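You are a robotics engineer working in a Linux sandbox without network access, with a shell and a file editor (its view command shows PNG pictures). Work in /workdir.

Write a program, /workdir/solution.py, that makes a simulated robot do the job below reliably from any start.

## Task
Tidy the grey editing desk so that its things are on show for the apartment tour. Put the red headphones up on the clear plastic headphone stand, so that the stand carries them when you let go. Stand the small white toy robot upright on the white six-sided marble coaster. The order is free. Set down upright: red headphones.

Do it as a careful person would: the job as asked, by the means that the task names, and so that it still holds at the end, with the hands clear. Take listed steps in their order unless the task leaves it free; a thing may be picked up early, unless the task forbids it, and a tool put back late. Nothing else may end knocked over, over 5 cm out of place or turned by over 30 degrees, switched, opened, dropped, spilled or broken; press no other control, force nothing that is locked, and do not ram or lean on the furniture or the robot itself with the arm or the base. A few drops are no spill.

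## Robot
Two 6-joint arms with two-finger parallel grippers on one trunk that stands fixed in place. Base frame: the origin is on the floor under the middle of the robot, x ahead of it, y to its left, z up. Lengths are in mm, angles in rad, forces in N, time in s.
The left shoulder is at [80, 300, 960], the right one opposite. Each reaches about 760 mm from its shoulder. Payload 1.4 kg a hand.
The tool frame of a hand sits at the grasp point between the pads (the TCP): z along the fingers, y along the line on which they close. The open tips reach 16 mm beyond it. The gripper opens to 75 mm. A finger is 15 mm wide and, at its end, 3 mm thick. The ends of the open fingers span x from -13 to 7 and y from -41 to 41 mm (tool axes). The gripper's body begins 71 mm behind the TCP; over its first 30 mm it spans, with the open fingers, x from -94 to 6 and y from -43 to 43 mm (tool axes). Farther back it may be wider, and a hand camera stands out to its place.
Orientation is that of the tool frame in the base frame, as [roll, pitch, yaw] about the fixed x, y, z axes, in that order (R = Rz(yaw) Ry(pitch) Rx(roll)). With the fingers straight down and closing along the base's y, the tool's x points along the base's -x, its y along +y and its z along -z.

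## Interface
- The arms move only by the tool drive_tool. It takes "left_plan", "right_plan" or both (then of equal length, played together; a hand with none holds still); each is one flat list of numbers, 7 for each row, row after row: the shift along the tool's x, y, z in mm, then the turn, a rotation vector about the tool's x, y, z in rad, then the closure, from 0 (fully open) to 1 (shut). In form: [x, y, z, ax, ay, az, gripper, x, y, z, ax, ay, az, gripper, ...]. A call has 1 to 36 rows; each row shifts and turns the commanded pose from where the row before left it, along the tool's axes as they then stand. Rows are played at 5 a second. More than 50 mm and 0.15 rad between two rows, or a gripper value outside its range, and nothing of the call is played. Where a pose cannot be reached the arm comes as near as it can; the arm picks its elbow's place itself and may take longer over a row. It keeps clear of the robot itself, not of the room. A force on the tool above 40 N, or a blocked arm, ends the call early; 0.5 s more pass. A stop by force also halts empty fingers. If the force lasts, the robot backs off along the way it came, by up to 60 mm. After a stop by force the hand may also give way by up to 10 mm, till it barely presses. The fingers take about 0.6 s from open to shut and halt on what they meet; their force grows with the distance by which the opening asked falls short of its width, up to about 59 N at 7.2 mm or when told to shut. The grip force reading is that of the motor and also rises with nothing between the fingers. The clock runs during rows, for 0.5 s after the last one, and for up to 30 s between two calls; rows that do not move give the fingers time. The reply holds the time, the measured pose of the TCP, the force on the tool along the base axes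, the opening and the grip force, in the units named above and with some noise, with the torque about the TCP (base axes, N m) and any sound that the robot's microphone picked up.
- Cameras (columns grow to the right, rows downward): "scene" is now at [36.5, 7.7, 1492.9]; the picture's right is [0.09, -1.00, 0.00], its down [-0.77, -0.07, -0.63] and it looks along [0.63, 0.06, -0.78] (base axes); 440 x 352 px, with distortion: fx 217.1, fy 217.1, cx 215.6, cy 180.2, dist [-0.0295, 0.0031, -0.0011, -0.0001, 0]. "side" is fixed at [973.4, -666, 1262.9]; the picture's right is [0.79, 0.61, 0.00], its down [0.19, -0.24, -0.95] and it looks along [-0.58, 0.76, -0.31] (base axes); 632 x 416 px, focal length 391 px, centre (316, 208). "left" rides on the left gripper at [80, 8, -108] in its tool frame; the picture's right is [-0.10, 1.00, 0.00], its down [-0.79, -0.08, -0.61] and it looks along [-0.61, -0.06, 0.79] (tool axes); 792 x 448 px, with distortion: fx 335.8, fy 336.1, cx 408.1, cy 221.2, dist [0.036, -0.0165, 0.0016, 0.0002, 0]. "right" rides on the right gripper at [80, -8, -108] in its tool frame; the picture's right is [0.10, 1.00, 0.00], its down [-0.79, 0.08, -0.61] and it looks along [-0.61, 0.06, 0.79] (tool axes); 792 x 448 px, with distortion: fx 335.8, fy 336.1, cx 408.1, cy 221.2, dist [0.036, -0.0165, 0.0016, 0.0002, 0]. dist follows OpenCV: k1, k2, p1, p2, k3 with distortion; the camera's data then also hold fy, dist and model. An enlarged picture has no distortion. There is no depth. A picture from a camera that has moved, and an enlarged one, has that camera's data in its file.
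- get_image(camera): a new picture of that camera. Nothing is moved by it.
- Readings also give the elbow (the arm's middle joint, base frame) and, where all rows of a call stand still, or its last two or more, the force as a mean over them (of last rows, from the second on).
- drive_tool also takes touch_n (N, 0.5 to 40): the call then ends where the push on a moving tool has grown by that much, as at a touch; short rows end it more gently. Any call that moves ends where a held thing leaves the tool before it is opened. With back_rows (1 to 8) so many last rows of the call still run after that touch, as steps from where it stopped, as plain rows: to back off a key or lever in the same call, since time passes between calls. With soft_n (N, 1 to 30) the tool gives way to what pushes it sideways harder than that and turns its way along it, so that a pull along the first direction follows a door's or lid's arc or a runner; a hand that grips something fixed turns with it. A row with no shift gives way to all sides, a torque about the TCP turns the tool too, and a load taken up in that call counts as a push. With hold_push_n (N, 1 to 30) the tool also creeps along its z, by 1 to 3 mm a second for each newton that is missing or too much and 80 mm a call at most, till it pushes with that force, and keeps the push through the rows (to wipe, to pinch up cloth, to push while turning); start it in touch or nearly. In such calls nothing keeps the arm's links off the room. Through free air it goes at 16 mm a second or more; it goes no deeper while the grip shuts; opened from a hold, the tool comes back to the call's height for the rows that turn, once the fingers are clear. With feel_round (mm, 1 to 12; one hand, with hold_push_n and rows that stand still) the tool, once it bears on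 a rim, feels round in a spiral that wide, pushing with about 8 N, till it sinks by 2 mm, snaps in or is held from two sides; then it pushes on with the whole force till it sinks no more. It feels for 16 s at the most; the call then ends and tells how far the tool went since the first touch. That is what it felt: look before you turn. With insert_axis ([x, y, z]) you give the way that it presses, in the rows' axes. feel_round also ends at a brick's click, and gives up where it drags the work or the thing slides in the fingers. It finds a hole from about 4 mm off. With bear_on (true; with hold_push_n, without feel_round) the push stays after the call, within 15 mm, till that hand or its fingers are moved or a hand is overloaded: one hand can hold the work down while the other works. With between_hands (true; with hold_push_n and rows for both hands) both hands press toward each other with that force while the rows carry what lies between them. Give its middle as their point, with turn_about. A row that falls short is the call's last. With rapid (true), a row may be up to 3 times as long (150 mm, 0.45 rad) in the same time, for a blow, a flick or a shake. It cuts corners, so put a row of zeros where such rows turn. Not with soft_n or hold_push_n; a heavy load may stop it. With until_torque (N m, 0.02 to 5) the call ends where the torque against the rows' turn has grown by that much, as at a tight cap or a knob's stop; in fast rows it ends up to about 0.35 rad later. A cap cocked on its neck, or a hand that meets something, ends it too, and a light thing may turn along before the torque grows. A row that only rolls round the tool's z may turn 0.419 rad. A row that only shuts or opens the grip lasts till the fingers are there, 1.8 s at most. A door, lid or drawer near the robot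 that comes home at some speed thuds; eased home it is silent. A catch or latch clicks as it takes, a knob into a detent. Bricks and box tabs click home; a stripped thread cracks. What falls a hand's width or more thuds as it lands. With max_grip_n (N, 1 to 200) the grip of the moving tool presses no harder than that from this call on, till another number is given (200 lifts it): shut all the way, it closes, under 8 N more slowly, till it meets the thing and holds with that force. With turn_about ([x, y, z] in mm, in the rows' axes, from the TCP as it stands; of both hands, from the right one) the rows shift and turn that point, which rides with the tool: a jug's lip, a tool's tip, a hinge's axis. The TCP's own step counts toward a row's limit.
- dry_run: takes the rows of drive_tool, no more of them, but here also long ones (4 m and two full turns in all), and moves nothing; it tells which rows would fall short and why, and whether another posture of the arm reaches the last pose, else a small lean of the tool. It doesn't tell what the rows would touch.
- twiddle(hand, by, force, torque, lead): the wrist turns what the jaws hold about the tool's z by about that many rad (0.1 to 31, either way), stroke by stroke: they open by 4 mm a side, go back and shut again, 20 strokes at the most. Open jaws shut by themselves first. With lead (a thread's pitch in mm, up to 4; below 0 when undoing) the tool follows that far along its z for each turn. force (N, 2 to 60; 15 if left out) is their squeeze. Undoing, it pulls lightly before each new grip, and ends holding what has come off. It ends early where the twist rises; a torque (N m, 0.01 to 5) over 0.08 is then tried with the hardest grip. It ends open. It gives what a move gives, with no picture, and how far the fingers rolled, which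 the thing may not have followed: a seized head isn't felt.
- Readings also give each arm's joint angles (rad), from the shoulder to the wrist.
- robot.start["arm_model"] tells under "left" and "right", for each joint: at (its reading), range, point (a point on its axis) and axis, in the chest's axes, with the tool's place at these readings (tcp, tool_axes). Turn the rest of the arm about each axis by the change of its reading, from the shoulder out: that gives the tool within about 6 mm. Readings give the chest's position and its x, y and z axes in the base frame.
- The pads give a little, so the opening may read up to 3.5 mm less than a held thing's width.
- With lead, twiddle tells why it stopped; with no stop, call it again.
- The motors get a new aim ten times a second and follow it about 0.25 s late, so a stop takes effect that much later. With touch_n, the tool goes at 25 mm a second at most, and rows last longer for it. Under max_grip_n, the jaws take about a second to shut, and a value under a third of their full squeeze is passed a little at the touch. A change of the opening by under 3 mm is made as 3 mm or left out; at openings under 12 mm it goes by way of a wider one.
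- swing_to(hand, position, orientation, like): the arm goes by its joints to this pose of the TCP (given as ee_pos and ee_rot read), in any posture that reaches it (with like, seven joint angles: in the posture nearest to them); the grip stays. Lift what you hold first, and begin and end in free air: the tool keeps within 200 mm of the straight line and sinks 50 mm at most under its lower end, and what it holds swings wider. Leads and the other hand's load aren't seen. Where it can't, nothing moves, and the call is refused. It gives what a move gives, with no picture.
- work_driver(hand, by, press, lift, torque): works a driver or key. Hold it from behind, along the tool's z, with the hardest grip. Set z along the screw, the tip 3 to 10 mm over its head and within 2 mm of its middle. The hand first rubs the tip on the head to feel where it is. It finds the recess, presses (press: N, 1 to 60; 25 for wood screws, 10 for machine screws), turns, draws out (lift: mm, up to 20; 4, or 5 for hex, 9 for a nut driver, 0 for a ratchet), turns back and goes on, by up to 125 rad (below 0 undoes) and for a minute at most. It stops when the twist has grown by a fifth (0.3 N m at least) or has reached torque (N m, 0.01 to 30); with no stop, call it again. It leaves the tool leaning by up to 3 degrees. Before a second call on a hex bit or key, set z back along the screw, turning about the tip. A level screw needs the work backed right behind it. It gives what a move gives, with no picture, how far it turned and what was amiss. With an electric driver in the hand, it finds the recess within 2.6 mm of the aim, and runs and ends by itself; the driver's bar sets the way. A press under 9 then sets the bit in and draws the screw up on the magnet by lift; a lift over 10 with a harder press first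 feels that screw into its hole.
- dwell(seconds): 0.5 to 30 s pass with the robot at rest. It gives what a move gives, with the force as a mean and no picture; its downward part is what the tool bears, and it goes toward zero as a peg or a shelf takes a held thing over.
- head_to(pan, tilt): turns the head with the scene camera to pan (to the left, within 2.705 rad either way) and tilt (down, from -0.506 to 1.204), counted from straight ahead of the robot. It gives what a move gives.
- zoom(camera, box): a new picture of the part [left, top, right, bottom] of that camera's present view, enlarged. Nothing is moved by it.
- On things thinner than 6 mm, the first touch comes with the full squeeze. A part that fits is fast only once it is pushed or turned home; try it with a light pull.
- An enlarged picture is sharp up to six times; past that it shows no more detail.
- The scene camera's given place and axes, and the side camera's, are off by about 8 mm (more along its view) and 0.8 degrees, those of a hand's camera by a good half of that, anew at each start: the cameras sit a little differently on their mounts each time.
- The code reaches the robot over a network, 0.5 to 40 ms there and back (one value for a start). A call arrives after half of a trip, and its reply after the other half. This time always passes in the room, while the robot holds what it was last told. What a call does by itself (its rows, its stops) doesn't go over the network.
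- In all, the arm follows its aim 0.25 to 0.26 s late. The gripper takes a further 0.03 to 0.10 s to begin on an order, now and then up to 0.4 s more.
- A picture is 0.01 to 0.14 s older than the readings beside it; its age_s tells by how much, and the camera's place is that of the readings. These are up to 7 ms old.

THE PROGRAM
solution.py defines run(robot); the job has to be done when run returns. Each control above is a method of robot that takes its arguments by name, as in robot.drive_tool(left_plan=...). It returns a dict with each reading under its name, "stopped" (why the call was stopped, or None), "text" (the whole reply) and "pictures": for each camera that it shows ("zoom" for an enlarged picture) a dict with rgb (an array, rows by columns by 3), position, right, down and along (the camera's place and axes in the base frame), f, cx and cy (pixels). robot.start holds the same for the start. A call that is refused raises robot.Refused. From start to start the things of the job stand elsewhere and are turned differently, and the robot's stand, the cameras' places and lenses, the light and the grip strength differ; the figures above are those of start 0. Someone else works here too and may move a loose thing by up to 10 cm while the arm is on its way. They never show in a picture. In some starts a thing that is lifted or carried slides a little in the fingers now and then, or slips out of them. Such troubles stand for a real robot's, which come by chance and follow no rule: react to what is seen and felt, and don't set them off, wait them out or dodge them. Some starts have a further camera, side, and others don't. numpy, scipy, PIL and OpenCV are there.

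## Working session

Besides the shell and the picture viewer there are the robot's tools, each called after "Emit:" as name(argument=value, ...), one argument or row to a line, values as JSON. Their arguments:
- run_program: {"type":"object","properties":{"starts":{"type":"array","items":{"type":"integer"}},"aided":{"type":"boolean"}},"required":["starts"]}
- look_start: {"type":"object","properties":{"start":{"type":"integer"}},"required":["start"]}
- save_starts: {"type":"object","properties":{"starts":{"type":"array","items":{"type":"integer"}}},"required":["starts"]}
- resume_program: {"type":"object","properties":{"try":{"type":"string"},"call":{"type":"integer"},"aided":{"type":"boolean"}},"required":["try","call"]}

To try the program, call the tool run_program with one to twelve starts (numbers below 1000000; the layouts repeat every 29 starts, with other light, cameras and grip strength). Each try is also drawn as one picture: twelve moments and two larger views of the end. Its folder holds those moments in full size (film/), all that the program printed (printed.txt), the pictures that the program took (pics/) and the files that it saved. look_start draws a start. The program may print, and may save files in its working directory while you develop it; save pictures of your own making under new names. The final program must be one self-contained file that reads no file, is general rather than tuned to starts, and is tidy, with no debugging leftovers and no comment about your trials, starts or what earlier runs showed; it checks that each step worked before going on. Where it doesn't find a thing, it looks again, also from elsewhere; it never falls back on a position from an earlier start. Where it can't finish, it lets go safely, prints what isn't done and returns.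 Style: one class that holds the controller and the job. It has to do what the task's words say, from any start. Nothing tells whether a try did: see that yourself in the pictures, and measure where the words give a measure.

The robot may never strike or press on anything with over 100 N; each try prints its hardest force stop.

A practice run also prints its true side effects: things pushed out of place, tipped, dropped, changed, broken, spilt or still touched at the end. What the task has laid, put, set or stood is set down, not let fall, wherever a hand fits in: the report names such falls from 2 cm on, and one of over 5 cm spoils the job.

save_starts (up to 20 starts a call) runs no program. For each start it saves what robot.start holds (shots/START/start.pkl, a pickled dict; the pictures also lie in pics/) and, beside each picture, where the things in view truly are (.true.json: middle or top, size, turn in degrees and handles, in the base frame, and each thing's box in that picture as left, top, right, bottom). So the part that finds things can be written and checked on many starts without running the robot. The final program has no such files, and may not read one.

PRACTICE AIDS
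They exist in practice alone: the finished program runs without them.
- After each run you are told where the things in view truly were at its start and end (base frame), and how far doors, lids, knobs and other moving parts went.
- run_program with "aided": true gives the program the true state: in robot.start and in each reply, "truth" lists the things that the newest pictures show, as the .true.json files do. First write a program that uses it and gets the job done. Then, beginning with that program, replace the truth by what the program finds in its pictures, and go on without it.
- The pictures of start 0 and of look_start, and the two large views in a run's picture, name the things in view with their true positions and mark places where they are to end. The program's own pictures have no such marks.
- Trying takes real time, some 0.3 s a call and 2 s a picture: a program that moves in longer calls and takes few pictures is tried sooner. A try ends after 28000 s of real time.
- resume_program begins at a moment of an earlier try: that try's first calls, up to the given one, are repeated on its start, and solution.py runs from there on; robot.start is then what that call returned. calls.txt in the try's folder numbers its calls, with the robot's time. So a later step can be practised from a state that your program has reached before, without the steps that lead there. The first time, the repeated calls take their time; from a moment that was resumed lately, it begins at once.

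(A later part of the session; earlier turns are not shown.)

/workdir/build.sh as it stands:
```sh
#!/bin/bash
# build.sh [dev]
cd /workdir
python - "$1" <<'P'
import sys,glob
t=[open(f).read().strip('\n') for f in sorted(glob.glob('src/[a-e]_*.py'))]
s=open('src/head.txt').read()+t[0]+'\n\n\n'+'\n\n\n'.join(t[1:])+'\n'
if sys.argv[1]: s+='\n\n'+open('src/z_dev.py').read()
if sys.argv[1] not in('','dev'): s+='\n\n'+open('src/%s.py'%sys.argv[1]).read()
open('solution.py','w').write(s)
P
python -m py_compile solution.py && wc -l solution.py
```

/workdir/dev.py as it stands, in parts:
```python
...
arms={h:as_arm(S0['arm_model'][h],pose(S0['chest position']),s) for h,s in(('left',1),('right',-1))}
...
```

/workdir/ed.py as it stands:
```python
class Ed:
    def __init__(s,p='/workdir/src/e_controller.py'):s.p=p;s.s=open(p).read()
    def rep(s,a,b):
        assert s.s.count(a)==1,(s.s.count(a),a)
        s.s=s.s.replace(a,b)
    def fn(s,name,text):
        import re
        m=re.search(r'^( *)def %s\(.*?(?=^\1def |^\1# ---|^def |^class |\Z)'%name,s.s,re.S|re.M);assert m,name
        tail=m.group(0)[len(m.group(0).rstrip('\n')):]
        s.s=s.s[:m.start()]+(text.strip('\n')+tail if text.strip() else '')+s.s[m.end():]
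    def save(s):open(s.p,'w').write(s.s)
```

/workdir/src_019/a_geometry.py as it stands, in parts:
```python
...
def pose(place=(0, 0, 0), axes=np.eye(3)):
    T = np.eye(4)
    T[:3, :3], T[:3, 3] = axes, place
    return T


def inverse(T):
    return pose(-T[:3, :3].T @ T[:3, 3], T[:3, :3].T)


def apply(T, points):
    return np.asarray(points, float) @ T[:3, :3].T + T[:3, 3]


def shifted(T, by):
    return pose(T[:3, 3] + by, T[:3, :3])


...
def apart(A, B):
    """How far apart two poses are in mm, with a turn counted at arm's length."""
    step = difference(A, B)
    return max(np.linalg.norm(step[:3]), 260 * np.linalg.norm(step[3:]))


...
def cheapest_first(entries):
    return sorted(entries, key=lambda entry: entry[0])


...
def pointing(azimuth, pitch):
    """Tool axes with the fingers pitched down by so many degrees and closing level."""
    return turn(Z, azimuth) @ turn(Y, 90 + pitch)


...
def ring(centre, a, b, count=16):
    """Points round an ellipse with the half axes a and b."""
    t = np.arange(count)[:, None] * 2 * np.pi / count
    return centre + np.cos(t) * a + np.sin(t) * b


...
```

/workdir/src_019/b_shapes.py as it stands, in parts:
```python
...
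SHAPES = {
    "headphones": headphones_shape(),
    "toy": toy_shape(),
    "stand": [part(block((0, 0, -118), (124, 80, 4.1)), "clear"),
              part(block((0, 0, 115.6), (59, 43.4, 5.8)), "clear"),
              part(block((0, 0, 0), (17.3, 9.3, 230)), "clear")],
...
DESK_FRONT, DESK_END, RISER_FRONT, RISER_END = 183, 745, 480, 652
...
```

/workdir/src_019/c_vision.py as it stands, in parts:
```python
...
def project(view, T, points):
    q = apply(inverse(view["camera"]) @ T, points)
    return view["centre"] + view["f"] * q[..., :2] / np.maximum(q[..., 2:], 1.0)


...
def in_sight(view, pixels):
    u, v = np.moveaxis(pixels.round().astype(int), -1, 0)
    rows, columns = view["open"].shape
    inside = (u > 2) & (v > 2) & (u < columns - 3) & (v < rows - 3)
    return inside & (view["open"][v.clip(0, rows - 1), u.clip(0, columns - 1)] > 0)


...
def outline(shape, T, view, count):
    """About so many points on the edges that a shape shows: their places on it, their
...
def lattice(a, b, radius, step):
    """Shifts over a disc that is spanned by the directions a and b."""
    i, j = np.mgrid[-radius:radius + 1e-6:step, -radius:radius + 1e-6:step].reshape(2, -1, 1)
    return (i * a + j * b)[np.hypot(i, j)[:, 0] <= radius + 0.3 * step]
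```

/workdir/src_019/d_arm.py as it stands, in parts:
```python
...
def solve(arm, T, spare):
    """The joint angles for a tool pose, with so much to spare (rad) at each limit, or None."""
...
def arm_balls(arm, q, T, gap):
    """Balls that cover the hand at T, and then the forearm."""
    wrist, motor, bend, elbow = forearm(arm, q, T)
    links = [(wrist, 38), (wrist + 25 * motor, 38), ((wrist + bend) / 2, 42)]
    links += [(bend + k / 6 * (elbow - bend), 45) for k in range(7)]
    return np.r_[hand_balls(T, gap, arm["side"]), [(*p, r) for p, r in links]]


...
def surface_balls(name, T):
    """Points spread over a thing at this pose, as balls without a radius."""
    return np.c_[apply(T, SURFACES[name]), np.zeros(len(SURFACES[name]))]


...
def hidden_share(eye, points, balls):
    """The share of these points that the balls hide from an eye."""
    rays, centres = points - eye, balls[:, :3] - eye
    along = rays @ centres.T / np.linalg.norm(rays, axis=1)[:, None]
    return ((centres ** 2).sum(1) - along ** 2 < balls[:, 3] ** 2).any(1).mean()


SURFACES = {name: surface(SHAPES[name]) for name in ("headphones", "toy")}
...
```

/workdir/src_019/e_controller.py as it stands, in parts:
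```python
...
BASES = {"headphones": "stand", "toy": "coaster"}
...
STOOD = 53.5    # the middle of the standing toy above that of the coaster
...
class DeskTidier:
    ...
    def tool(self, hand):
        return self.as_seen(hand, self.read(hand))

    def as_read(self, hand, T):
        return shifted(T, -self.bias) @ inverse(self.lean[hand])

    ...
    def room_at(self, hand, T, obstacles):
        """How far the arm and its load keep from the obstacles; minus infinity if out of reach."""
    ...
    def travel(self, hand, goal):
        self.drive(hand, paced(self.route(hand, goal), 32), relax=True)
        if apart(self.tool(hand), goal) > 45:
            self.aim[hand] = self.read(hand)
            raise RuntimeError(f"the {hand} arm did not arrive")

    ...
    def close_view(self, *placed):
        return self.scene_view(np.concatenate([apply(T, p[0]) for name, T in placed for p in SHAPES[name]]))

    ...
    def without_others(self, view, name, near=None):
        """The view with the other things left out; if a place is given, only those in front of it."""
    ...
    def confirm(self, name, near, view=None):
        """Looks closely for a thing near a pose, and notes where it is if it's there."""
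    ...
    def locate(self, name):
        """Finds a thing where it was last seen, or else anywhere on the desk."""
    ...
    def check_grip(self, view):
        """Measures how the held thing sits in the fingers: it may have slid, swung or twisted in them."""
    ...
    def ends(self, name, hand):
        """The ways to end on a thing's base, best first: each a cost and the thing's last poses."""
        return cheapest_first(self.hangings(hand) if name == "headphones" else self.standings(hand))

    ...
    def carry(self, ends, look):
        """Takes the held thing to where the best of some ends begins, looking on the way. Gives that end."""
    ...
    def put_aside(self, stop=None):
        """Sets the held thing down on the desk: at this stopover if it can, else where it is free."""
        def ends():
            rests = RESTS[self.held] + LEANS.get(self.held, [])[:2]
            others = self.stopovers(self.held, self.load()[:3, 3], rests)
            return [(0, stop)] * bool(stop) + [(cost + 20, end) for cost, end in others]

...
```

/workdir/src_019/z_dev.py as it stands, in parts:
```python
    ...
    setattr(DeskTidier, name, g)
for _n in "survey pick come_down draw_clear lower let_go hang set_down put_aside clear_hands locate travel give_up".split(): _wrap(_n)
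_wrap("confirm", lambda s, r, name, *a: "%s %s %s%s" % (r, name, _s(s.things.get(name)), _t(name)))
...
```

```bash
cd /workdir; cat > e2.py <<'P'
from ed import Ed
e=Ed()
e.rep('''LOOKOUTS = {"right": pose((560, -290, 1130), pointing(15, 80)), "left": pose((450, 130, 1060), pointing(-20, 75))}''',
'''LOOKOUTS = {"right": pose((380, -220, 1030), pointing(40, 70)), "left": pose((350, 150, 1040), pointing(0, 70))}''')
e.rep('''        self.hand = self.held = self.grip = None
''','''        self.hand = self.held = self.grip = None
        self.is_base_seen = False
''')
e.fn('watch','''
    def watch(self):
        """Looks again at the held thing and at its base. Gives how far either has shifted."""
        base = BASES[self.held]
        grip, stood = self.grip, self.things[base]
        view = self.close_view((base, stood), *[(self.held, self.load())] * (self.held == "headphones"))
        self.check_grip(view)
        self.is_base_seen = self.confirm(base, stood, view)
        if not self.is_base_seen:
            view = self.without_others(view, base, stood[:3, 3])
            if in_sight(view, project(view, stood, outline(SHAPES[base], stood, view, 100)[0])).mean() > 0.45:
                raise RuntimeError(f"the {base} is gone from its place")
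        return max(apart(grip, self.grip) / 2, np.linalg.norm((self.things[base] - stood)[:3, 3]))

    def hidden(self, points, hand, T, load=np.zeros((0, 4))):
        """The share of these points that an arm with its hand at T hides from the head camera."""
        arm = self.arms[hand]
        balls = np.r_[arm_balls(arm, solve(arm, self.as_read(hand, T), 0), T, 30), load]
        return hidden_share(self.scene["camera"][:3, 3], points, balls)

    def look_for_base(self):
        """Takes the held thing out of the head camera's way, over the desk, and finds its base again."""
        hand, base, places = self.hand, BASES[self.held], []
        around, obstacles = self.things[base][:3, 3] + lattice(X, Y, 100, 25), self.obstacles(hand)
        for shift in lattice(X, Y, 360, 40):
            T = shifted(self.tool(hand), shift)
            load = surface_balls(self.held, T @ self.grip)
            if self.room_at(hand, T, obstacles) > 15:
                brink = max(0, DESK_FRONT + 40 - apply(inverse(self.room), load[:, :3])[:, 1].min())
                hidden = self.hidden(around, hand, T, load + (0, 0, 0, 10))
                places.append((np.linalg.norm(shift) + 4 * brink + 600 * hidden, T))
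        if places:
            self.travel(hand, cheapest_first(places)[0][1])
        self.locate(base)
''')
i=e.s.index('''    def hidden(self, name, hand, T, grasp):''');j=e.s.index('    def stopovers')
e.s=e.s[:i]+e.s[j:]
e.rep('''            if cost < best[0] and name == "headphones":
                cost += 12 * self.hidden(name, hand, poses[len(poses) // 2], grasp) ** 2
''','''            if cost < best[0]:
                T = poses[len(poses) // 2]
                watched = apply(T, SURFACES[name] if name == "headphones" else ring(-STOOD * Z, 54 * X, 54 * Y, 24))
                cost += 12 * self.hidden(watched, hand, T @ grasp) ** 2
''')
e.rep('''        if BASES[name] not in self.things:
            self.locate(BASES[name])
        end = self.carry(lambda: self.ends(name, self.hand), self.watch)
''','''        for _ in range(2):
            if not self.is_base_seen:
                self.look_for_base()
            end = self.carry(lambda: self.ends(name, self.hand), self.watch)
            if self.is_base_seen:
                break
''')
e.rep('''                if other in (name, BASES[name]):
                    raise
''','''                if other in (name, BASES[name]):
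                    raise
        self.is_base_seen = True
''')
e.rep('''                if self.held and (len(setbacks) > picked_at + 1 or self.held != name or attempt == attempts):
                    self.put_aside()
''','''                may_go_on = self.held == name and BASES[name] in self.things and len(setbacks) <= picked_at + 1
                if self.held and (attempt == attempts or not may_go_on):
                    self.put_aside()
''')
e.rep('''f"the {name} is not where it was seen"''','''f"the hand's camera misses the {name}"''')
e.rep('''f"the {name} has been moved"''','''f"the {name} must have been moved"''')
e.rep('''f"the {self.held} can't be put there as it is held"''','''f"the {self.held} can't be put there with this grip"''')
e.rep('''f"the {self.held} or the place for it keeps shifting"''','''f"the {self.held} or the goal kept shifting"''')
e.rep('''f"the {self.held} did not come to rest where it should"''','''f"the {self.held} did not come to rest at the right height"''')
e.rep('''f"the {self.held} does not get to its place"''','''f"the {self.held} did not get to the goal"''')
e.save()
P
python e2.py; sed -i 's/"survey pick come_down/"look_for_base survey pick come_down/' src/z_dev.py; export OMP_NUM_THREADS=1 OPENBLAS_NUM_THREADS=1; python mock.py > v/mock_new.txt; grep -c . v/mock_new.txt; grep -E '!!|NOGOAL|STOP' v/mock_new.txt | cut -c1-200; grep toy v/mock_new.txt | cut -c1-150
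```

```text
58
19 toy  left g0 STOP 4.8s | 308/308 0.0s down839 cost 2.6 az -30 off 147 tilt 0 | 122/122 0.0s top 848 | 434/434 0.0s right g6 0.3s | 306/306 0.0s cost 0.2 az 20 off 0 tilt 0 | 226/226 0.0s top 858 | 
0 toy  left g4 0.1s | 257/257 0.0s down839 cost 4.4 az -40 off 16 tilt 0 | 212/212 0.0s top 858 | 513/502 0.4s
1 toy  left g0 0.2s | 271/271 0.0s down839 cost 1.0 az -60 off 0 tilt 0 | 258/258 0.0s top 858 | 414/414 0.0s
2 toy  left g0 0.1s | 258/258 0.0s down839 cost 1.1 az -40 off 0 tilt 0 | 167/167 0.0s top 858 | 458/458 0.0s
3 toy  left g2 0.2s | 307/307 0.0s down839 cost 3.7 az -60 off 16 tilt 0 | 258/258 0.0s top 858 | 528/528 0.0s
4 toy  left g0 0.1s | 271/271 0.0s down839 cost 0.8 az -40 off 0 tilt 0 | 167/167 0.0s top 858 | 445/445 0.0s
5 toy  left g2 0.1s | 317/317 0.0s down839 cost 1.1 az -50 off 0 tilt 0 | 213/213 0.0s top 858 | 483/483 0.0s
6 toy  left g0 0.1s | 258/258 0.0s down839 cost 0.6 az -40 off 0 tilt 0 | 169/169 0.0s top 858 | 464/464 0.0s
7 toy  left g0 0.2s | 258/258 0.0s down839 cost 1.1 az -50 off 0 tilt 0 | 213/213 0.0s top 858 | 452/452 0.0s
8 toy  left g0 0.2s | 258/258 0.0s down839 cost 0.8 az -40 off 0 tilt 0 | 167/167 0.0s top 858 | 441/441 0.0s
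9 toy  left g0 0.2s | 258/258 0.0s down839 cost 1.1 az -50 off 0 tilt 0 | 213/213 0.0s top 858 | 459/459 0.0s
10 toy  left g0 0.2s | 258/258 0.0s down839 cost 1.1 az -50 off 0 tilt 0 | 213/213 0.0s top 858 | 450/450 0.0s
11 toy  left g0 0.1s | 271/271 0.0s down839 cost 1.1 az -60 off 0 tilt 0 | 258/258 0.0s top 858 | 463/463 0.0s
12 toy  left g0 0.2s | 258/258 0.0s down839 cost 1.1 az -50 off 0 tilt 0 | 213/213 0.0s top 858 | 456/456 0.0s
13 toy  left g0 0.1s | 258/258 0.0s down839 cost 0.8 az -40 off 0 tilt 0 | 168/168 0.0s top 858 | 467/467 0.0s
14 toy  left g2 0.1s | 257/257 0.0s down839 cost 3.7 az -40 off 0 tilt 0 | 196/194 0.2s top 858 | 483/483 0.2s
15 toy  left g0 0.1s | 271/271 0.0s down839 cost 0.9 az -40 off 0 tilt 0 | 185/185 0.0s top 858 | 474/474 0.0s
16 toy  left g0 0.2s | 258/258 0.0s down839 cost 0.8 az -40 off 0 tilt 0 | 167/167 0.0s top 858 | 436/436 0.0s
17 toy  left g0 0.2s | 308/308 0.0s down839 cost 1.3 az -50 off 0 tilt 0 | 213/213 0.0s top 858 | 511/511 0.0s
18 toy  left g0 0.2s | 258/258 0.0s down839 cost 1.1 az -50 off 0 tilt 0 | 213/213 0.0s top 858 | 444/444 0.0s
19 toy  left g0 STOP 4.8s | 308/308 0.0s down839 cost 2.6 az -30 off 147 tilt 0 | 122/122 0.0s top 848 | 434/434 0.0s right g6 0.3s | 306/306 0.0s cos
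20 toy  left g4 0.1s | 307/307 0.0s down839 cost 3.5 az -50 off 16 tilt 0 | 213/213 0.0s top 858 | 523/523 0.0s
21 toy  left g0 0.2s | 308/308 0.0s down839 cost 0.8 az -50 off 0 tilt 0 | 213/213 0.0s top 858 | 483/483 0.0s
22 toy  left g2 0.1s | 317/317 0.0s down839 cost 2.8 az -40 off 7 tilt 0 | 167/167 0.0s top 858 | 497/497 0.0s
23 toy  left g0 0.1s | 271/271 0.0s down839 cost 1.0 az -30 off 0 tilt 0 | 150/150 0.0s top 858 | 440/440 0.0s
24 toy  left g0 0.1s | 271/271 0.0s down839 cost 0.8 az -40 off 0 tilt 0 | 167/167 0.0s top 858 | 446/446 0.0s
25 toy  left g0 0.2s | 308/308 0.0s down839 cost 0.9 az -50 off 0 tilt 0 | 213/213 0.0s top 858 | 507/507 0.0s
26 toy  left g0 0.2s | 258/258 0.0s down839 cost 0.8 az -50 off 0 tilt 0 | 213/213 0.0s top 858 | 485/485 0.0s
27 toy  left g0 0.1s | 258/258 0.0s down839 cost 0.8 az -50 off 0 tilt 0 | 213/213 0.0s top 858 | 482/482 0.0s
28 toy  left g0 0.2s | 258/258 0.0s down839 cost 0.8 az -50 off 0 tilt 0 | 213/213 0.0s top 858 | 482/482 0.0s
```

```bash
cd /workdir; cat > e2.py <<'P'
from ed import Ed
e=Ed()
e.rep('''                T = poses[len(poses) // 2]
                watched = apply(T, SURFACES[name] if name == "headphones" else ring(-STOOD * Z, 54 * X, 54 * Y, 24))
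                cost += 12 * self.hidden(watched, hand, T @ grasp) ** 2
''','''                T, (points, weight) = poses[len(poses) // 2], WATCHED[name]
                cost += weight * self.hidden(apply(T, points), hand, T @ grasp) ** 2
''')
e.rep('''FIRM, LOOSE, IN_HAND =''','''# Points on or under each thing that the head camera should see at the end, and how much that counts.
WATCHED = {"headphones": (SURFACES["headphones"], 12), "toy": (ring(-STOOD * Z, 54 * X, 54 * Y, 24), 4)}
FIRM, LOOSE, IN_HAND =''')
e.save()
P
python e2.py; export OMP_NUM_THREADS=1 OPENBLAS_NUM_THREADS=1; python mock.py > v/mock_new.txt; grep -c . v/mock_new.txt; grep -E '!!|NOGOAL' v/mock_new.txt | cut -c1-200; grep toy v/mock_new.txt | sed -E 's/^([0-9]+) toy +(\w+ \w+).*cost ([0-9.]+) az (-?[0-9]+) off ([0-9]+).*/\1:\2,\3,\4,\5/' | tr '\n' ' '; ./build.sh moved
```

```text
58
0:left g4,3.2,-30,15 1:left g0,0.5,-60,0 2:left g0,0.6,-30,0 3:left g4,1.9,-50,0 4:left g0,0.3,-40,0 5:left g2,0.4,-50,0 6:left g0,0.2,-40,0 7:left g0,0.4,-50,0 8:left g0,0.3,-40,0 9:left g0,0.4,-50,0 10:left g0,0.4,-50,0 11:left g0,0.4,-50,0 12:left g0,0.4,-50,0 13:left g0,0.3,-40,0 14:left g2,3.2,-40,0 15:left g0,0.5,-40,0 16:left g0,0.3,-40,0 17:left g0,0.7,-50,0 18:left g0,0.4,-50,0 19:left g0,0.2,20,0 20:left g4,2.9,-50,16 21:left g0,0.3,-50,0 22:left g4,1.3,-40,0 23:left g0,0.5,-30,0 24:left g0,0.3,-40,0 25:left g0,0.4,-50,0 26:left g0,0.3,-50,0 27:left g0,0.3,-50,0 28:left g0,0.3,-50,0 1517 solution.py
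```

Emit:
run_program(
  starts=[1,4,9,12,17,22],
  aided=true,
)

```text
start 1: the program ran to its end; ended at 334 s after 264 calls; force stops 0; side effects: headphone stand was pushed out of place; picture: runs/021_start1/film.png
truly, at the start (base frame, mm): red headphones middle [460.0, 63.0, 794.0], turned 45.0 degrees; headphone stand middle [660.0, -215.0, 880.0], turned -68.0 degrees; toy robot middle [709.0, 207.0, 917.0], turned -93.0 degrees; marble coaster middle [566.0, -80.0, 765.0], turned 61.0 degrees; power adapter middle [507.0, 384.0, 771.0], turned 125.0 degrees; video cable middle [426.0, 469.0, 763.0]; wide video plug middle [308.0, 451.0, 764.0], turned -148.0 degrees; left monitor middle [392.0, 615.0, 935.0], turned -26.0 degrees; left monitor screen middle [383.0, 599.0, 1080.0], turned to -0.0 degrees (shut -2.0, open 18.0); left desk drawer middle [139.0, 447.0, 683.0], slid to 0.0 (shut 0.0, open 300.0); right monitor middle [779.0, 228.0, 935.0], turned -66.0 degrees; right desk drawer middle [595.0, -9.0, 683.0], slid to 0.0 (shut 0.0, open 180.0); left white drawer middle [228.0, 672.0, 792.0], slid to 0.0 (shut 0.0, open 180.0); right monitor screen middle [762.0, 221.0, 1080.0], turned to -0.0 degrees (shut -2.0, open 18.0); card reader middle [228.0, 692.0, 868.0], turned -57.0 degrees; printer print button middle [805.0, -380.0, 777.0], slid to -0.0 (shut 0.0, open 2.0)
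truly, at the end (base frame, mm): red headphones middle [721.0, -262.0, 904.0], turned 84.0 degrees; headphone stand middle [722.0, -262.0, 880.0], turned -64.0 degrees; toy robot middle [573.0, -90.0, 819.0], turned 39.0 degrees; marble coaster middle [565.0, -80.0, 765.0], turned 62.0 degrees; wide video plug middle [308.0, 451.0, 764.0], turned -148.0 degrees; video cable middle [426.0, 469.0, 763.0]; power adapter middle [507.0, 384.0, 771.0], turned 125.0 degrees; left monitor screen middle [383.0, 599.0, 1080.0], turned to -0.0 degrees (shut -2.0, open 18.0); left monitor middle [392.0, 615.0, 935.0], turned -26.0 degrees; charging cable middle [616.0, 341.0, 763.0]; left desk drawer middle [139.0, 447.0, 683.0], slid to 0.0 (shut 0.0, open 300.0); card reader middle [228.0, 692.0, 868.0], turned -57.0 degrees; left white drawer middle [228.0, 672.0, 792.0], slid to 0.0 (shut 0.0, open 180.0)
truly, parts that move: left monitor screen turns from -2 (shut) to 18 (open) degrees: -0 at the start, -0 to -0 on the way, -0 at the end; left desk drawer slides from 0 (shut) to 300 (open) mm: 0 at the start, 0 to 0 on the way, 0 at the end; right desk drawer slides from 0 (shut) to 180 (open) mm: 0 at the start, 0 to 0 on the way, 0 at the end; left white drawer slides from 0 (shut) to 180 (open) mm: 0 at the start, 0 to 0 on the way, 0 at the end; right monitor screen turns from -2 (shut) to 18 (open) degrees: -0 at the start, -0.1 to -0 on the way, -0.1 at the end; printer print button slides from 0 (shut) to 2 (open) mm: -0 at the start, -0 to -0 on the way, -0 at the end; printer power button slides from 0 (shut) to 2 (open) mm: -0 at the start, -0 to -0 on the way, -0 at the end; left monitor power button slides from 0 (shut) to 2 (open) mm: -0 at the start, -0 to -0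 on the way, -0 at the end
STALE headphones [-31.  23.   0.]
STALE stand [89. 14.  0.]
Setback: the stand is gone from its place.
STALE toy [-90.  -9.  -8.]
STALE coaster [ -6. -50.   0.]
Setback: the toy slipped out of the fingers.
Setback: the toy slipped out of the fingers.
Setback: the toy slipped out of the fingers.
Setback: the toy slipped out of the fingers.
Setback: the hand's camera misses the toy.
Done: the headphones on the stand.
Done: the toy on the coaster.
calls 264 cpu 92

start 4: the program ran to its end; ended at 126 s after 137 calls; force stops 0; side effects: none; picture: runs/021_start4/film.png
truly, at the start (base frame, mm): red headphones middle [460.0, 63.0, 794.0], turned 45.0 degrees; headphone stand middle [676.0, -272.0, 880.0], turned 105.0 degrees; toy robot middle [709.0, 207.0, 917.0], turned -93.0 degrees; marble coaster middle [655.0, -56.0, 765.0], turned -74.0 degrees; video cable middle [426.0, 469.0, 763.0]; wide video plug middle [308.0, 451.0, 764.0], turned -148.0 degrees; charging cable middle [616.0, 341.0, 763.0]; left monitor middle [392.0, 615.0, 935.0], turned -26.0 degrees; left monitor screen middle [383.0, 599.0, 1080.0], turned to -0.0 degrees (shut -2.0, open 18.0); left desk drawer middle [139.0, 447.0, 683.0], slid to 0.0 (shut 0.0, open 300.0); right monitor middle [779.0, 228.0, 935.0], turned -66.0 degrees; right desk drawer middle [595.0, -9.0, 683.0], slid to 0.0 (shut 0.0, open 180.0); left white drawer middle [228.0, 672.0, 792.0], slid to 0.0 (shut 0.0, open 180.0); right monitor screen middle [762.0, 221.0, 1080.0], turned to -0.0 degrees (shut -2.0, open 18.0); card reader middle [228.0, 692.0, 868.0], turned -57.0 degrees; plug adapter middle [157.0, 666.0, 863.0], turned -20.0 degrees
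truly, at the end (base frame, mm): red headphones middle [676.0, -271.0, 906.0], turned 84.0 degrees; headphone stand middle [676.0, -272.0, 880.0], turned 105.0 degrees; toy robot middle [655.0, -46.0, 819.0], turned -128.0 degrees; marble coaster middle [655.0, -56.0, 765.0], turned -74.0 degrees; wide video plug middle [308.0, 451.0, 764.0], turned -148.0 degrees; memory stick middle [244.0, 565.0, 864.0], turned -41.0 degrees; left monitor screen middle [383.0, 599.0, 1080.0], turned to -0.0 degrees (shut -2.0, open 18.0); left monitor middle [392.0, 615.0, 935.0], turned -26.0 degrees; charging cable middle [616.0, 341.0, 763.0]; left desk drawer middle [139.0, 447.0, 683.0], slid to 0.0 (shut 0.0, open 300.0); left white drawer middle [228.0, 672.0, 792.0], slid to 0.0 (shut 0.0, open 180.0)
truly, parts that move: left monitor screen turns from -2 (shut) to 18 (open) degrees: -0 at the start, -0 to -0 on the way, -0 at the end; left desk drawer slides from 0 (shut) to 300 (open) mm: 0 at the start, 0 to 0 on the way, 0 at the end; right desk drawer slides from 0 (shut) to 180 (open) mm: 0 at the start, 0 to 0 on the way, 0 at the end; left white drawer slides from 0 (shut) to 180 (open) mm: 0 at the start, 0 to 0 on the way, 0 at the end; right monitor screen turns from -2 (shut) to 18 (open) degrees: -0 at the start, -0.1 to -0 on the way, -0.1 at the end; left monitor power button slides from 0 (shut) to 2 (open) mm: -0 at the start, -0 to -0 on the way, -0 at the end; right white drawer slides from 0 (shut) to 180 (open) mm: 0 at the start, 0 to 0 on the way, 0 at the end; right monitor power button slides from 0 (shut) to 2 (open) mm: -0 at the start, -0 to -0 on the way, -0 at the end
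STALE headphones [-20. -71.   0.]
Setback: the hand's camera misses the headphones.
STALE stand [45. 52.  0.]
Setback: the stand is gone from its place.
STALE toy [-30. -43.  -7.]
STALE coaster [-25. -70.   0.]
Setback: the coaster is gone from its place.
Done: the headphones on the stand.
Done: the toy on the coaster.
calls 137 cpu 32

start 9: the program ran to its end; ended at 154 s after 165 calls; force stops 0; side effects: none; picture: runs/021_start9/film.png
truly, at the start (base frame, mm): red headphones middle [425.0, 28.0, 794.0], turned 45.0 degrees; headphone stand middle [721.0, -250.0, 880.0], turned 62.0 degrees; toy robot middle [674.0, 172.0, 917.0], turned -93.0 degrees; marble coaster middle [584.0, -122.0, 765.0], turned 136.0 degrees; video cable middle [390.0, 434.0, 763.0]; wide video plug middle [273.0, 416.0, 764.0], turned -148.0 degrees; left monitor power button middle [562.0, 442.0, 936.0], slid to -0.0 (shut 0.0, open 2.0); left monitor middle [356.0, 580.0, 935.0], turned -26.0 degrees; memory stick middle [208.0, 530.0, 864.0], turned -41.0 degrees; left monitor screen middle [347.0, 563.0, 1080.0], turned to -0.0 degrees (shut -2.0, open 18.0); right desk drawer middle [560.0, -45.0, 683.0], slid to 0.0 (shut 0.0, open 180.0); right monitor middle [744.0, 192.0, 935.0], turned -66.0 degrees; left desk drawer middle [104.0, 411.0, 683.0], slid to 0.0 (shut 0.0, open 300.0); right monitor screen middle [726.0, 186.0, 1080.0], turned to -0.0 degrees (shut -2.0, open 18.0); left white drawer middle [192.0, 637.0, 792.0], slid to 0.0 (shut 0.0, open 180.0); card reader middle [192.0, 656.0, 868.0], turned -57.0 degrees
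truly, at the end (base frame, mm): red headphones middle [715.0, -247.0, 905.0], turned 67.0 degrees; headphone stand middle [721.0, -250.0, 880.0], turned 62.0 degrees; toy robot middle [590.0, -127.0, 819.0], turned -138.0 degrees; marble coaster middle [584.0, -122.0, 765.0], turned 136.0 degrees; wide video plug middle [273.0, 416.0, 764.0], turned -148.0 degrees; video cable middle [390.0, 434.0, 763.0]; left monitor screen middle [347.0, 563.0, 1080.0], turned to -0.0 degrees (shut -2.0, open 18.0); memory stick middle [208.0, 530.0, 864.0], turned -41.0 degrees; left monitor middle [356.0, 580.0, 935.0], turned -26.0 degrees; charging cable middle [580.0, 306.0, 763.0]; card reader middle [192.0, 656.0, 868.0], turned -57.0 degrees; left desk drawer middle [104.0, 411.0, 683.0], slid to 0.0 (shut 0.0, open 300.0); left white drawer middle [192.0, 637.0, 792.0], slid to 0.0 (shut 0.0, open 180.0); right monitor screen middle [726.0, 186.0, 1080.0], turned to -0.1 degrees (shut -2.0, open 18.0); right desk drawer middle [560.0, -45.0, 683.0], slid to 0.0 (shut 0.0, open 180.0)
truly, parts that move: left monitor power button slides from 0 (shut) to 2 (open) mm: -0 at the start, -0 to -0 on the way, -0 at the end; left monitor screen turns from -2 (shut) to 18 (open) degrees: -0 at the start, -0 to -0 on the way, -0 at the end; right desk drawer slides from 0 (shut) to 180 (open) mm: 0 at the start, 0 to 0 on the way, 0 at the end; left desk drawer slides from 0 (shut) to 300 (open) mm: 0 at the start, 0 to 0 on the way, 0 at the end; right monitor screen turns from -2 (shut) to 18 (open) degrees: -0 at the start, -0.1 to -0 on the way, -0.1 at the end; left white drawer slides from 0 (shut) to 180 (open) mm: 0 at the start, 0 to 0 on the way, 0 at the end; right white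 drawer slides from 0 (shut) to 180 (open) mm: 0 at the start, 0 to 0 on the way, 0 at the end; right monitor power button slides from 0 (shut) to 2 (open) mm: -0 at the start, -0 to -0 on the way, -0 at the end
STALE headphones [-51.   2.   0.]
STALE stand [-34.  27.   0.]
Setback: the headphones can't be put there with this grip.
Setback: the stand is gone from its place.
STALE toy [-86.  22.  -8.]
STALE coaster [-65. -20.   0.]
Setback: the coaster is gone from its place.
Done: the headphones on the stand.
Done: the toy on the coaster.
calls 165 cpu 29

start 12: the program ran to its end; ended at 113 s after 120 calls; force stops 0; side effects: none; picture: runs/021_start12/film.png
truly, at the start (base frame, mm): red headphones middle [425.0, 28.0, 794.0], turned 45.0 degrees; headphone stand middle [757.0, -217.0, 880.0], turned -36.0 degrees; toy robot middle [674.0, 172.0, 917.0], turned -93.0 degrees; marble coaster middle [571.0, -125.0, 765.0], turned -7.0 degrees; wide video plug middle [273.0, 416.0, 764.0], turned -148.0 degrees; left monitor middle [356.0, 580.0, 935.0], turned -26.0 degrees; memory stick middle [208.0, 530.0, 864.0], turned -41.0 degrees; left monitor screen middle [347.0, 563.0, 1080.0], turned to -0.0 degrees (shut -2.0, open 18.0); right desk drawer middle [560.0, -45.0, 683.0], slid to 0.0 (shut 0.0, open 180.0); right monitor middle [744.0, 192.0, 935.0], turned -66.0 degrees; left desk drawer middle [104.0, 411.0, 683.0], slid to 0.0 (shut 0.0, open 300.0); right monitor screen middle [726.0, 186.0, 1080.0], turned to -0.0 degrees (shut -2.0, open 18.0); left white drawer middle [192.0, 637.0, 792.0], slid to 0.0 (shut 0.0, open 180.0); card reader middle [192.0, 656.0, 868.0], turned -57.0 degrees; printer power button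 middle [794.0, -391.0, 777.0], slid to -0.0 (shut 0.0, open 2.0); plug adapter middle [122.0, 631.0, 863.0], turned -20.0 degrees
truly, at the end (base frame, mm): red headphones middle [747.0, -214.0, 904.0], turned 89.0 degrees; headphone stand middle [757.0, -217.0, 880.0], turned -36.0 degrees; toy robot middle [585.0, -107.0, 819.0], turned -141.0 degrees; marble coaster middle [571.0, -125.0, 765.0], turned -7.0 degrees; wide video plug middle [273.0, 416.0, 764.0], turned -148.0 degrees; left monitor screen middle [347.0, 563.0, 1080.0], turned to -0.0 degrees (shut -2.0, open 18.0); memory stick middle [208.0, 530.0, 864.0], turned -41.0 degrees; left monitor middle [356.0, 580.0, 935.0], turned -26.0 degrees; charging cable middle [580.0, 306.0, 763.0]; card reader middle [192.0, 656.0, 868.0], turned -57.0 degrees; left white drawer middle [192.0, 637.0, 792.0], slid to 0.0 (shut 0.0, open 180.0); right monitor screen middle [726.0, 186.0, 1080.0], turned to -0.1 degrees (shut -2.0, open 18.0); right desk drawer middle [560.0, -45.0, 683.0], slid to 0.0 (shut 0.0, open 180.0); right monitor middle [744.0, 192.0, 935.0], turned -66.0 degrees
truly, parts that move: left monitor screen turns from -2 (shut) to 18 (open) degrees: -0 at the start, -0 to -0 on the way, -0 at the end; right desk drawer slides from 0 (shut) to 180 (open) mm: 0 at the start, 0 to 0 on the way, 0 at the end; left desk drawer slides from 0 (shut) to 300 (open) mm: 0 at the start, 0 to 0 on the way, 0 at the end; right monitor screen turns from -2 (shut) to 18 (open) degrees: -0 at the start, -0.1 to -0 on the way, -0.1 at the end; left white drawer slides from 0 (shut) to 180 (open) mm: 0 at the start, 0 to 0 on the way, 0 at the end; printer power button slides from 0 (shut) to 2 (open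) mm: -0 at the start, -0 to -0 on the way, -0 at the end; left monitor power button slides from 0 (shut) to 2 (open) mm: -0 at the start, -0 to -0 on the way, -0 at the end; right white drawer slides from 0 (shut) to 180 (open) mm: 0 at the start, 0 to 0 on the way, 0 at the end
STALE headphones [ 76. -15.   0.]
Setback: the hand's camera misses the headphones.
STALE stand [-36.  32.   0.]
STALE toy [-16. -65.  -7.]
STALE coaster [-52.  -4.   0.]
Setback: the coaster is gone from its place.
Done: the headphones on the stand.
Done: the toy on the coaster.
calls 120 cpu 24

start 17: the program ran to its end; ended at 116 s after 123 calls; force stops 0; side effects: none; picture: runs/021_start17/film.png
truly, at the start (base frame, mm): red headphones middle [460.0, -7.0, 794.0], turned 45.0 degrees; headphone stand middle [754.0, -236.0, 880.0], turned 27.0 degrees; toy robot middle [709.0, 136.0, 917.0], turned -93.0 degrees; marble coaster middle [581.0, -183.0, 765.0], turned 127.0 degrees; wide video plug middle [378.0, 397.0, 764.0], turned 144.0 degrees; video cable middle [426.0, 398.0, 763.0]; power adapter middle [507.0, 313.0, 771.0], turned 125.0 degrees; wide video plug middle [308.0, 380.0, 764.0], turned -148.0 degrees; left monitor middle [392.0, 544.0, 935.0], turned -26.0 degrees; memory stick middle [244.0, 495.0, 864.0], turned -41.0 degrees; charging cable middle [616.0, 270.0, 763.0]; left monitor screen middle [383.0, 528.0, 1080.0], turned to -0.0 degrees (shut -2.0, open 18.0); left desk drawer middle [139.0, 376.0, 683.0], slid to 0.0 (shut 0.0, open 300.0); left white drawer middle [228.0, 601.0, 792.0], slid to 0.0 (shut 0.0, open 180.0); right desk drawer middle [595.0, -80.0, 683.0], slid to 0.0 (shut 0.0, open 180.0); card reader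 middle [228.0, 621.0, 868.0], turned -57.0 degrees
truly, at the end (base frame, mm): red headphones middle [754.0, -236.0, 904.0], turned 92.0 degrees; headphone stand middle [754.0, -236.0, 880.0], turned 27.0 degrees; toy robot middle [597.0, -196.0, 819.0], turned -141.0 degrees; marble coaster middle [581.0, -183.0, 765.0], turned 127.0 degrees; wide video plug middle [308.0, 380.0, 764.0], turned -148.0 degrees; memory stick middle [244.0, 495.0, 864.0], turned -41.0 degrees; wide video plug middle [378.0, 397.0, 764.0], turned 144.0 degrees; left monitor screen middle [383.0, 528.0, 1080.0], turned to -0.0 degrees (shut -2.0, open 18.0); video cable middle [426.0, 398.0, 763.0]; left monitor middle [392.0, 544.0, 935.0], turned -26.0 degrees; power adapter middle [507.0, 313.0, 771.0], turned 125.0 degrees; card reader middle [228.0, 621.0, 868.0], turned -57.0 degrees; left white drawer middle [228.0, 601.0, 792.0], slid to 0.0 (shut 0.0, open 180.0); left desk drawer middle [139.0, 376.0, 683.0], slid to 0.0 (shut 0.0, open 300.0); charging cable middle [616.0, 270.0, 763.0]; right desk drawer middle [595.0, -80.0, 683.0], slid to 0.0 (shut 0.0, open 180.0)
truly, parts that move: left monitor screen turns from -2 (shut) to 18 (open) degrees: -0 at the start, -0 to -0 on the way, -0 at the end; left desk drawer slides from 0 (shut) to 300 (open) mm: 0 at the start, 0 to 0 on the way, 0 at the end; left white drawer slides from 0 (shut) to 180 (open) mm: 0 at the start, 0 to 0 on the way, 0 at the end; right desk drawer slides from 0 (shut) to 180 (open) mm: 0 at the start, 0 to 0 on the way, 0 at the end; left monitor power button slides from 0 (shut) to 2 (open) mm: -0 at the start, -0 to -0 on the way, -0 at the end; right monitor power button slides from 0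 (shut) to 2 (open) mm: -0 at the start, -0 to -0 on the way, -0 at the end; printer power button slides from 0 (shut) to 2 (open) mm: -0 at the start, -0 to -0 on the way, -0 at the end; printer print button slides from 0 (shut) to 2 (open) mm: -0 at the start, -0 to -0 on the way, -0 at the end
STALE headphones [-25.  52.   0.]
STALE stand [-33.  16.   0.]
STALE toy [-44. -74.  -7.]
Setback: the hand's camera misses the toy.
STALE coaster [-56.  17.   0.]
Setback: the coaster is gone from its place.
Done: the headphones on the stand.
Done: the toy on the coaster.
calls 123 cpu 22

start 22: the program ran to its end; ended at 155 s after 155 calls; force stops 0; side effects: none; picture: runs/021_start22/film.png
truly, at the start (base frame, mm): red headphones middle [495.0, 28.0, 794.0], turned 45.0 degrees; headphone stand middle [742.0, -312.0, 880.0], turned -89.0 degrees; toy robot middle [745.0, 172.0, 917.0], turned -93.0 degrees; marble coaster middle [670.0, -122.0, 765.0], turned -74.0 degrees; wide video plug middle [344.0, 416.0, 764.0], turned -148.0 degrees; video cable middle [461.0, 434.0, 763.0]; charging cable middle [651.0, 306.0, 763.0]; left monitor middle [427.0, 580.0, 935.0], turned -26.0 degrees; left desk drawer middle [175.0, 411.0, 683.0], slid to 0.0 (shut 0.0, open 300.0); left monitor screen middle [418.0, 563.0, 1080.0], turned to -0.0 degrees (shut -2.0, open 18.0); left white drawer middle [263.0, 637.0, 792.0], slid to 0.0 (shut 0.0, open 180.0); right desk drawer middle [631.0, -45.0, 683.0], slid to 0.0 (shut 0.0, open 180.0); right monitor middle [815.0, 192.0, 935.0], turned -66.0 degrees
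truly, at the end (base frame, mm): red headphones middle [742.0, -312.0, 905.0], turned 83.0 degrees; headphone stand middle [742.0, -312.0, 880.0], turned -89.0 degrees; toy robot middle [673.0, -122.0, 819.0], turned -163.0 degrees; marble coaster middle [670.0, -122.0, 765.0], turned -74.0 degrees; wide video plug middle [344.0, 416.0, 764.0], turned -148.0 degrees; memory stick middle [279.0, 530.0, 864.0], turned -41.0 degrees; left monitor screen middle [418.0, 563.0, 1080.0], turned to -0.0 degrees (shut -2.0, open 18.0); left monitor middle [427.0, 580.0, 935.0], turned -26.0 degrees; left desk drawer middle [175.0, 411.0, 683.0], slid to 0.0 (shut 0.0, open 300.0); card reader middle [263.0, 656.0, 868.0], turned -57.0 degrees; left white drawer middle [263.0, 637.0, 792.0], slid to 0.0 (shut 0.0, open 180.0); charging cable middle [651.0, 306.0, 763.0]
truly, parts that move: left desk drawer slides from 0 (shut) to 300 (open) mm: 0 at the start, 0 to 0 on the way, 0 at the end; left monitor screen turns from -2 (shut) to 18 (open) degrees: -0 at the start, -0 to -0 on the way, -0 at the end; left white drawer slides from 0 (shut) to 180 (open) mm: 0 at the start, 0 to 0 on the way, 0 at the end; right desk drawer slides from 0 (shut) to 180 (open) mm: 0 at the start, 0 to 0 on the way, 0 at the end; left monitor power button slides from 0 (shut) to 2 (open) mm: -0 at the start, -0 to -0 on the way, -0 at the end; right white drawer slides from 0 (shut) to 180 (open) mm: 0 at the start, 0 to 0 on the way, 0 at the end; right monitor power button slides from 0 (shut) to 2 (open) mm: -0 at the start, -0 to -0 on the way, -0 at the end; printer print button slides from 0 (shut) to 2 (open) mm: -0 at the start, -0 to -0 on the way, -0 at the end
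STALE headphones [-92.   3.   0.]
Setback: the hand's camera misses the headphones.
STALE stand [-43.  44.   0.]
Setback: the stand is gone from its place.
STALE toy [-66.  20.  -8.]
STALE coaster [34. -8.  0.]
Setback: the toy can't be put there with this grip.
Setback: the toy can't be put there with this grip.
Done: the headphones on the stand.
Done: the toy on the coaster.
calls 155 cpu 41
```

```bash
cd /workdir; grep -n -E 'STALE|XX|!!!|-> (left|right) g' runs/021_start1/dev.txt | sed 's/  */ /g; s/\[ /[/g' | cut -c1-230
```

```text
23: 12 STALE headphones [-31. 23. 0.]
27: 12 -> right g0 stop None
50: 24 STALE stand [89. 14. 0.]
82: 33 XX watch the stand is gone from its place
83: 33 XX carry the stand is gone from its place
204: 72 STALE toy [-90. -9. -8.]
208: 72 -> left g0 stop None
228: 81 STALE coaster [-6. -50. 0.]
231: 83 drive left 4 t=87 [696.9 237.9 971.4] F [-5.1, 1.2, -2.1] gap 5.0 load [700. 237.7 941.4] yaw -91 tilt 0.2 TRUE [629. 196. 880.] yaw -90 tilt 88 !!! ['stopped in row 4 (left hand): the held thing left the tool; the command
232: 83 XX draw_clear the toy slipped out of the fingers
255: 89 -> left g25 stop [485.2 83.3 808. ] yaw 119 tilt 0.0
337:138 -> right g16 stop None
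369:152 drive right 6 t=179 [550.2 -33.2 884.9] F [1.7, 0.7, -0.5] gap 27.5 load [550.4 -32.4 854.8] yaw 120 tilt 1.3 TRUE [455. -31. 790.] yaw 40 tilt 95 !!! ['stopped in row 6 (right hand): the held thing left the tool; the comm
370:152 XX carry the toy slipped out of the fingers
400:161 -> left g34 stop None
436:178 drive left 8 t=217 [482.7 -55.7 844. ] F [0.1, -0.6, 0.1] gap 0.0 load [501.4 -37.9 831.3] yaw -28 tilt 92.9 TRUE [493. -87. 784.] yaw 135 tilt 96 !!! ['stopped in row 7 (left hand): the held thing left the tool; the comma
437:178 XX carry the toy slipped out of the fingers
480:189 -> right g7 stop None
510:203 drive right 8 t=251 [485. -73. 847.6] F [-0.1, -0.2, -0.9] gap 27.7 load [505.6 -61.3 841.9] yaw 113 tilt 91.0 TRUE [411. -28. 780.] yaw -78 tilt 88 !!! ['stopped in row 8 (right hand): the held thing left the tool; the co
511:203 XX carry the toy slipped out of the fingers
536:210 -> left g16 stop None
548:215 XX sight the hand's camera misses the toy
549:215 XX pick the hand's camera misses the toy
577:222 -> left g16 stop None
```

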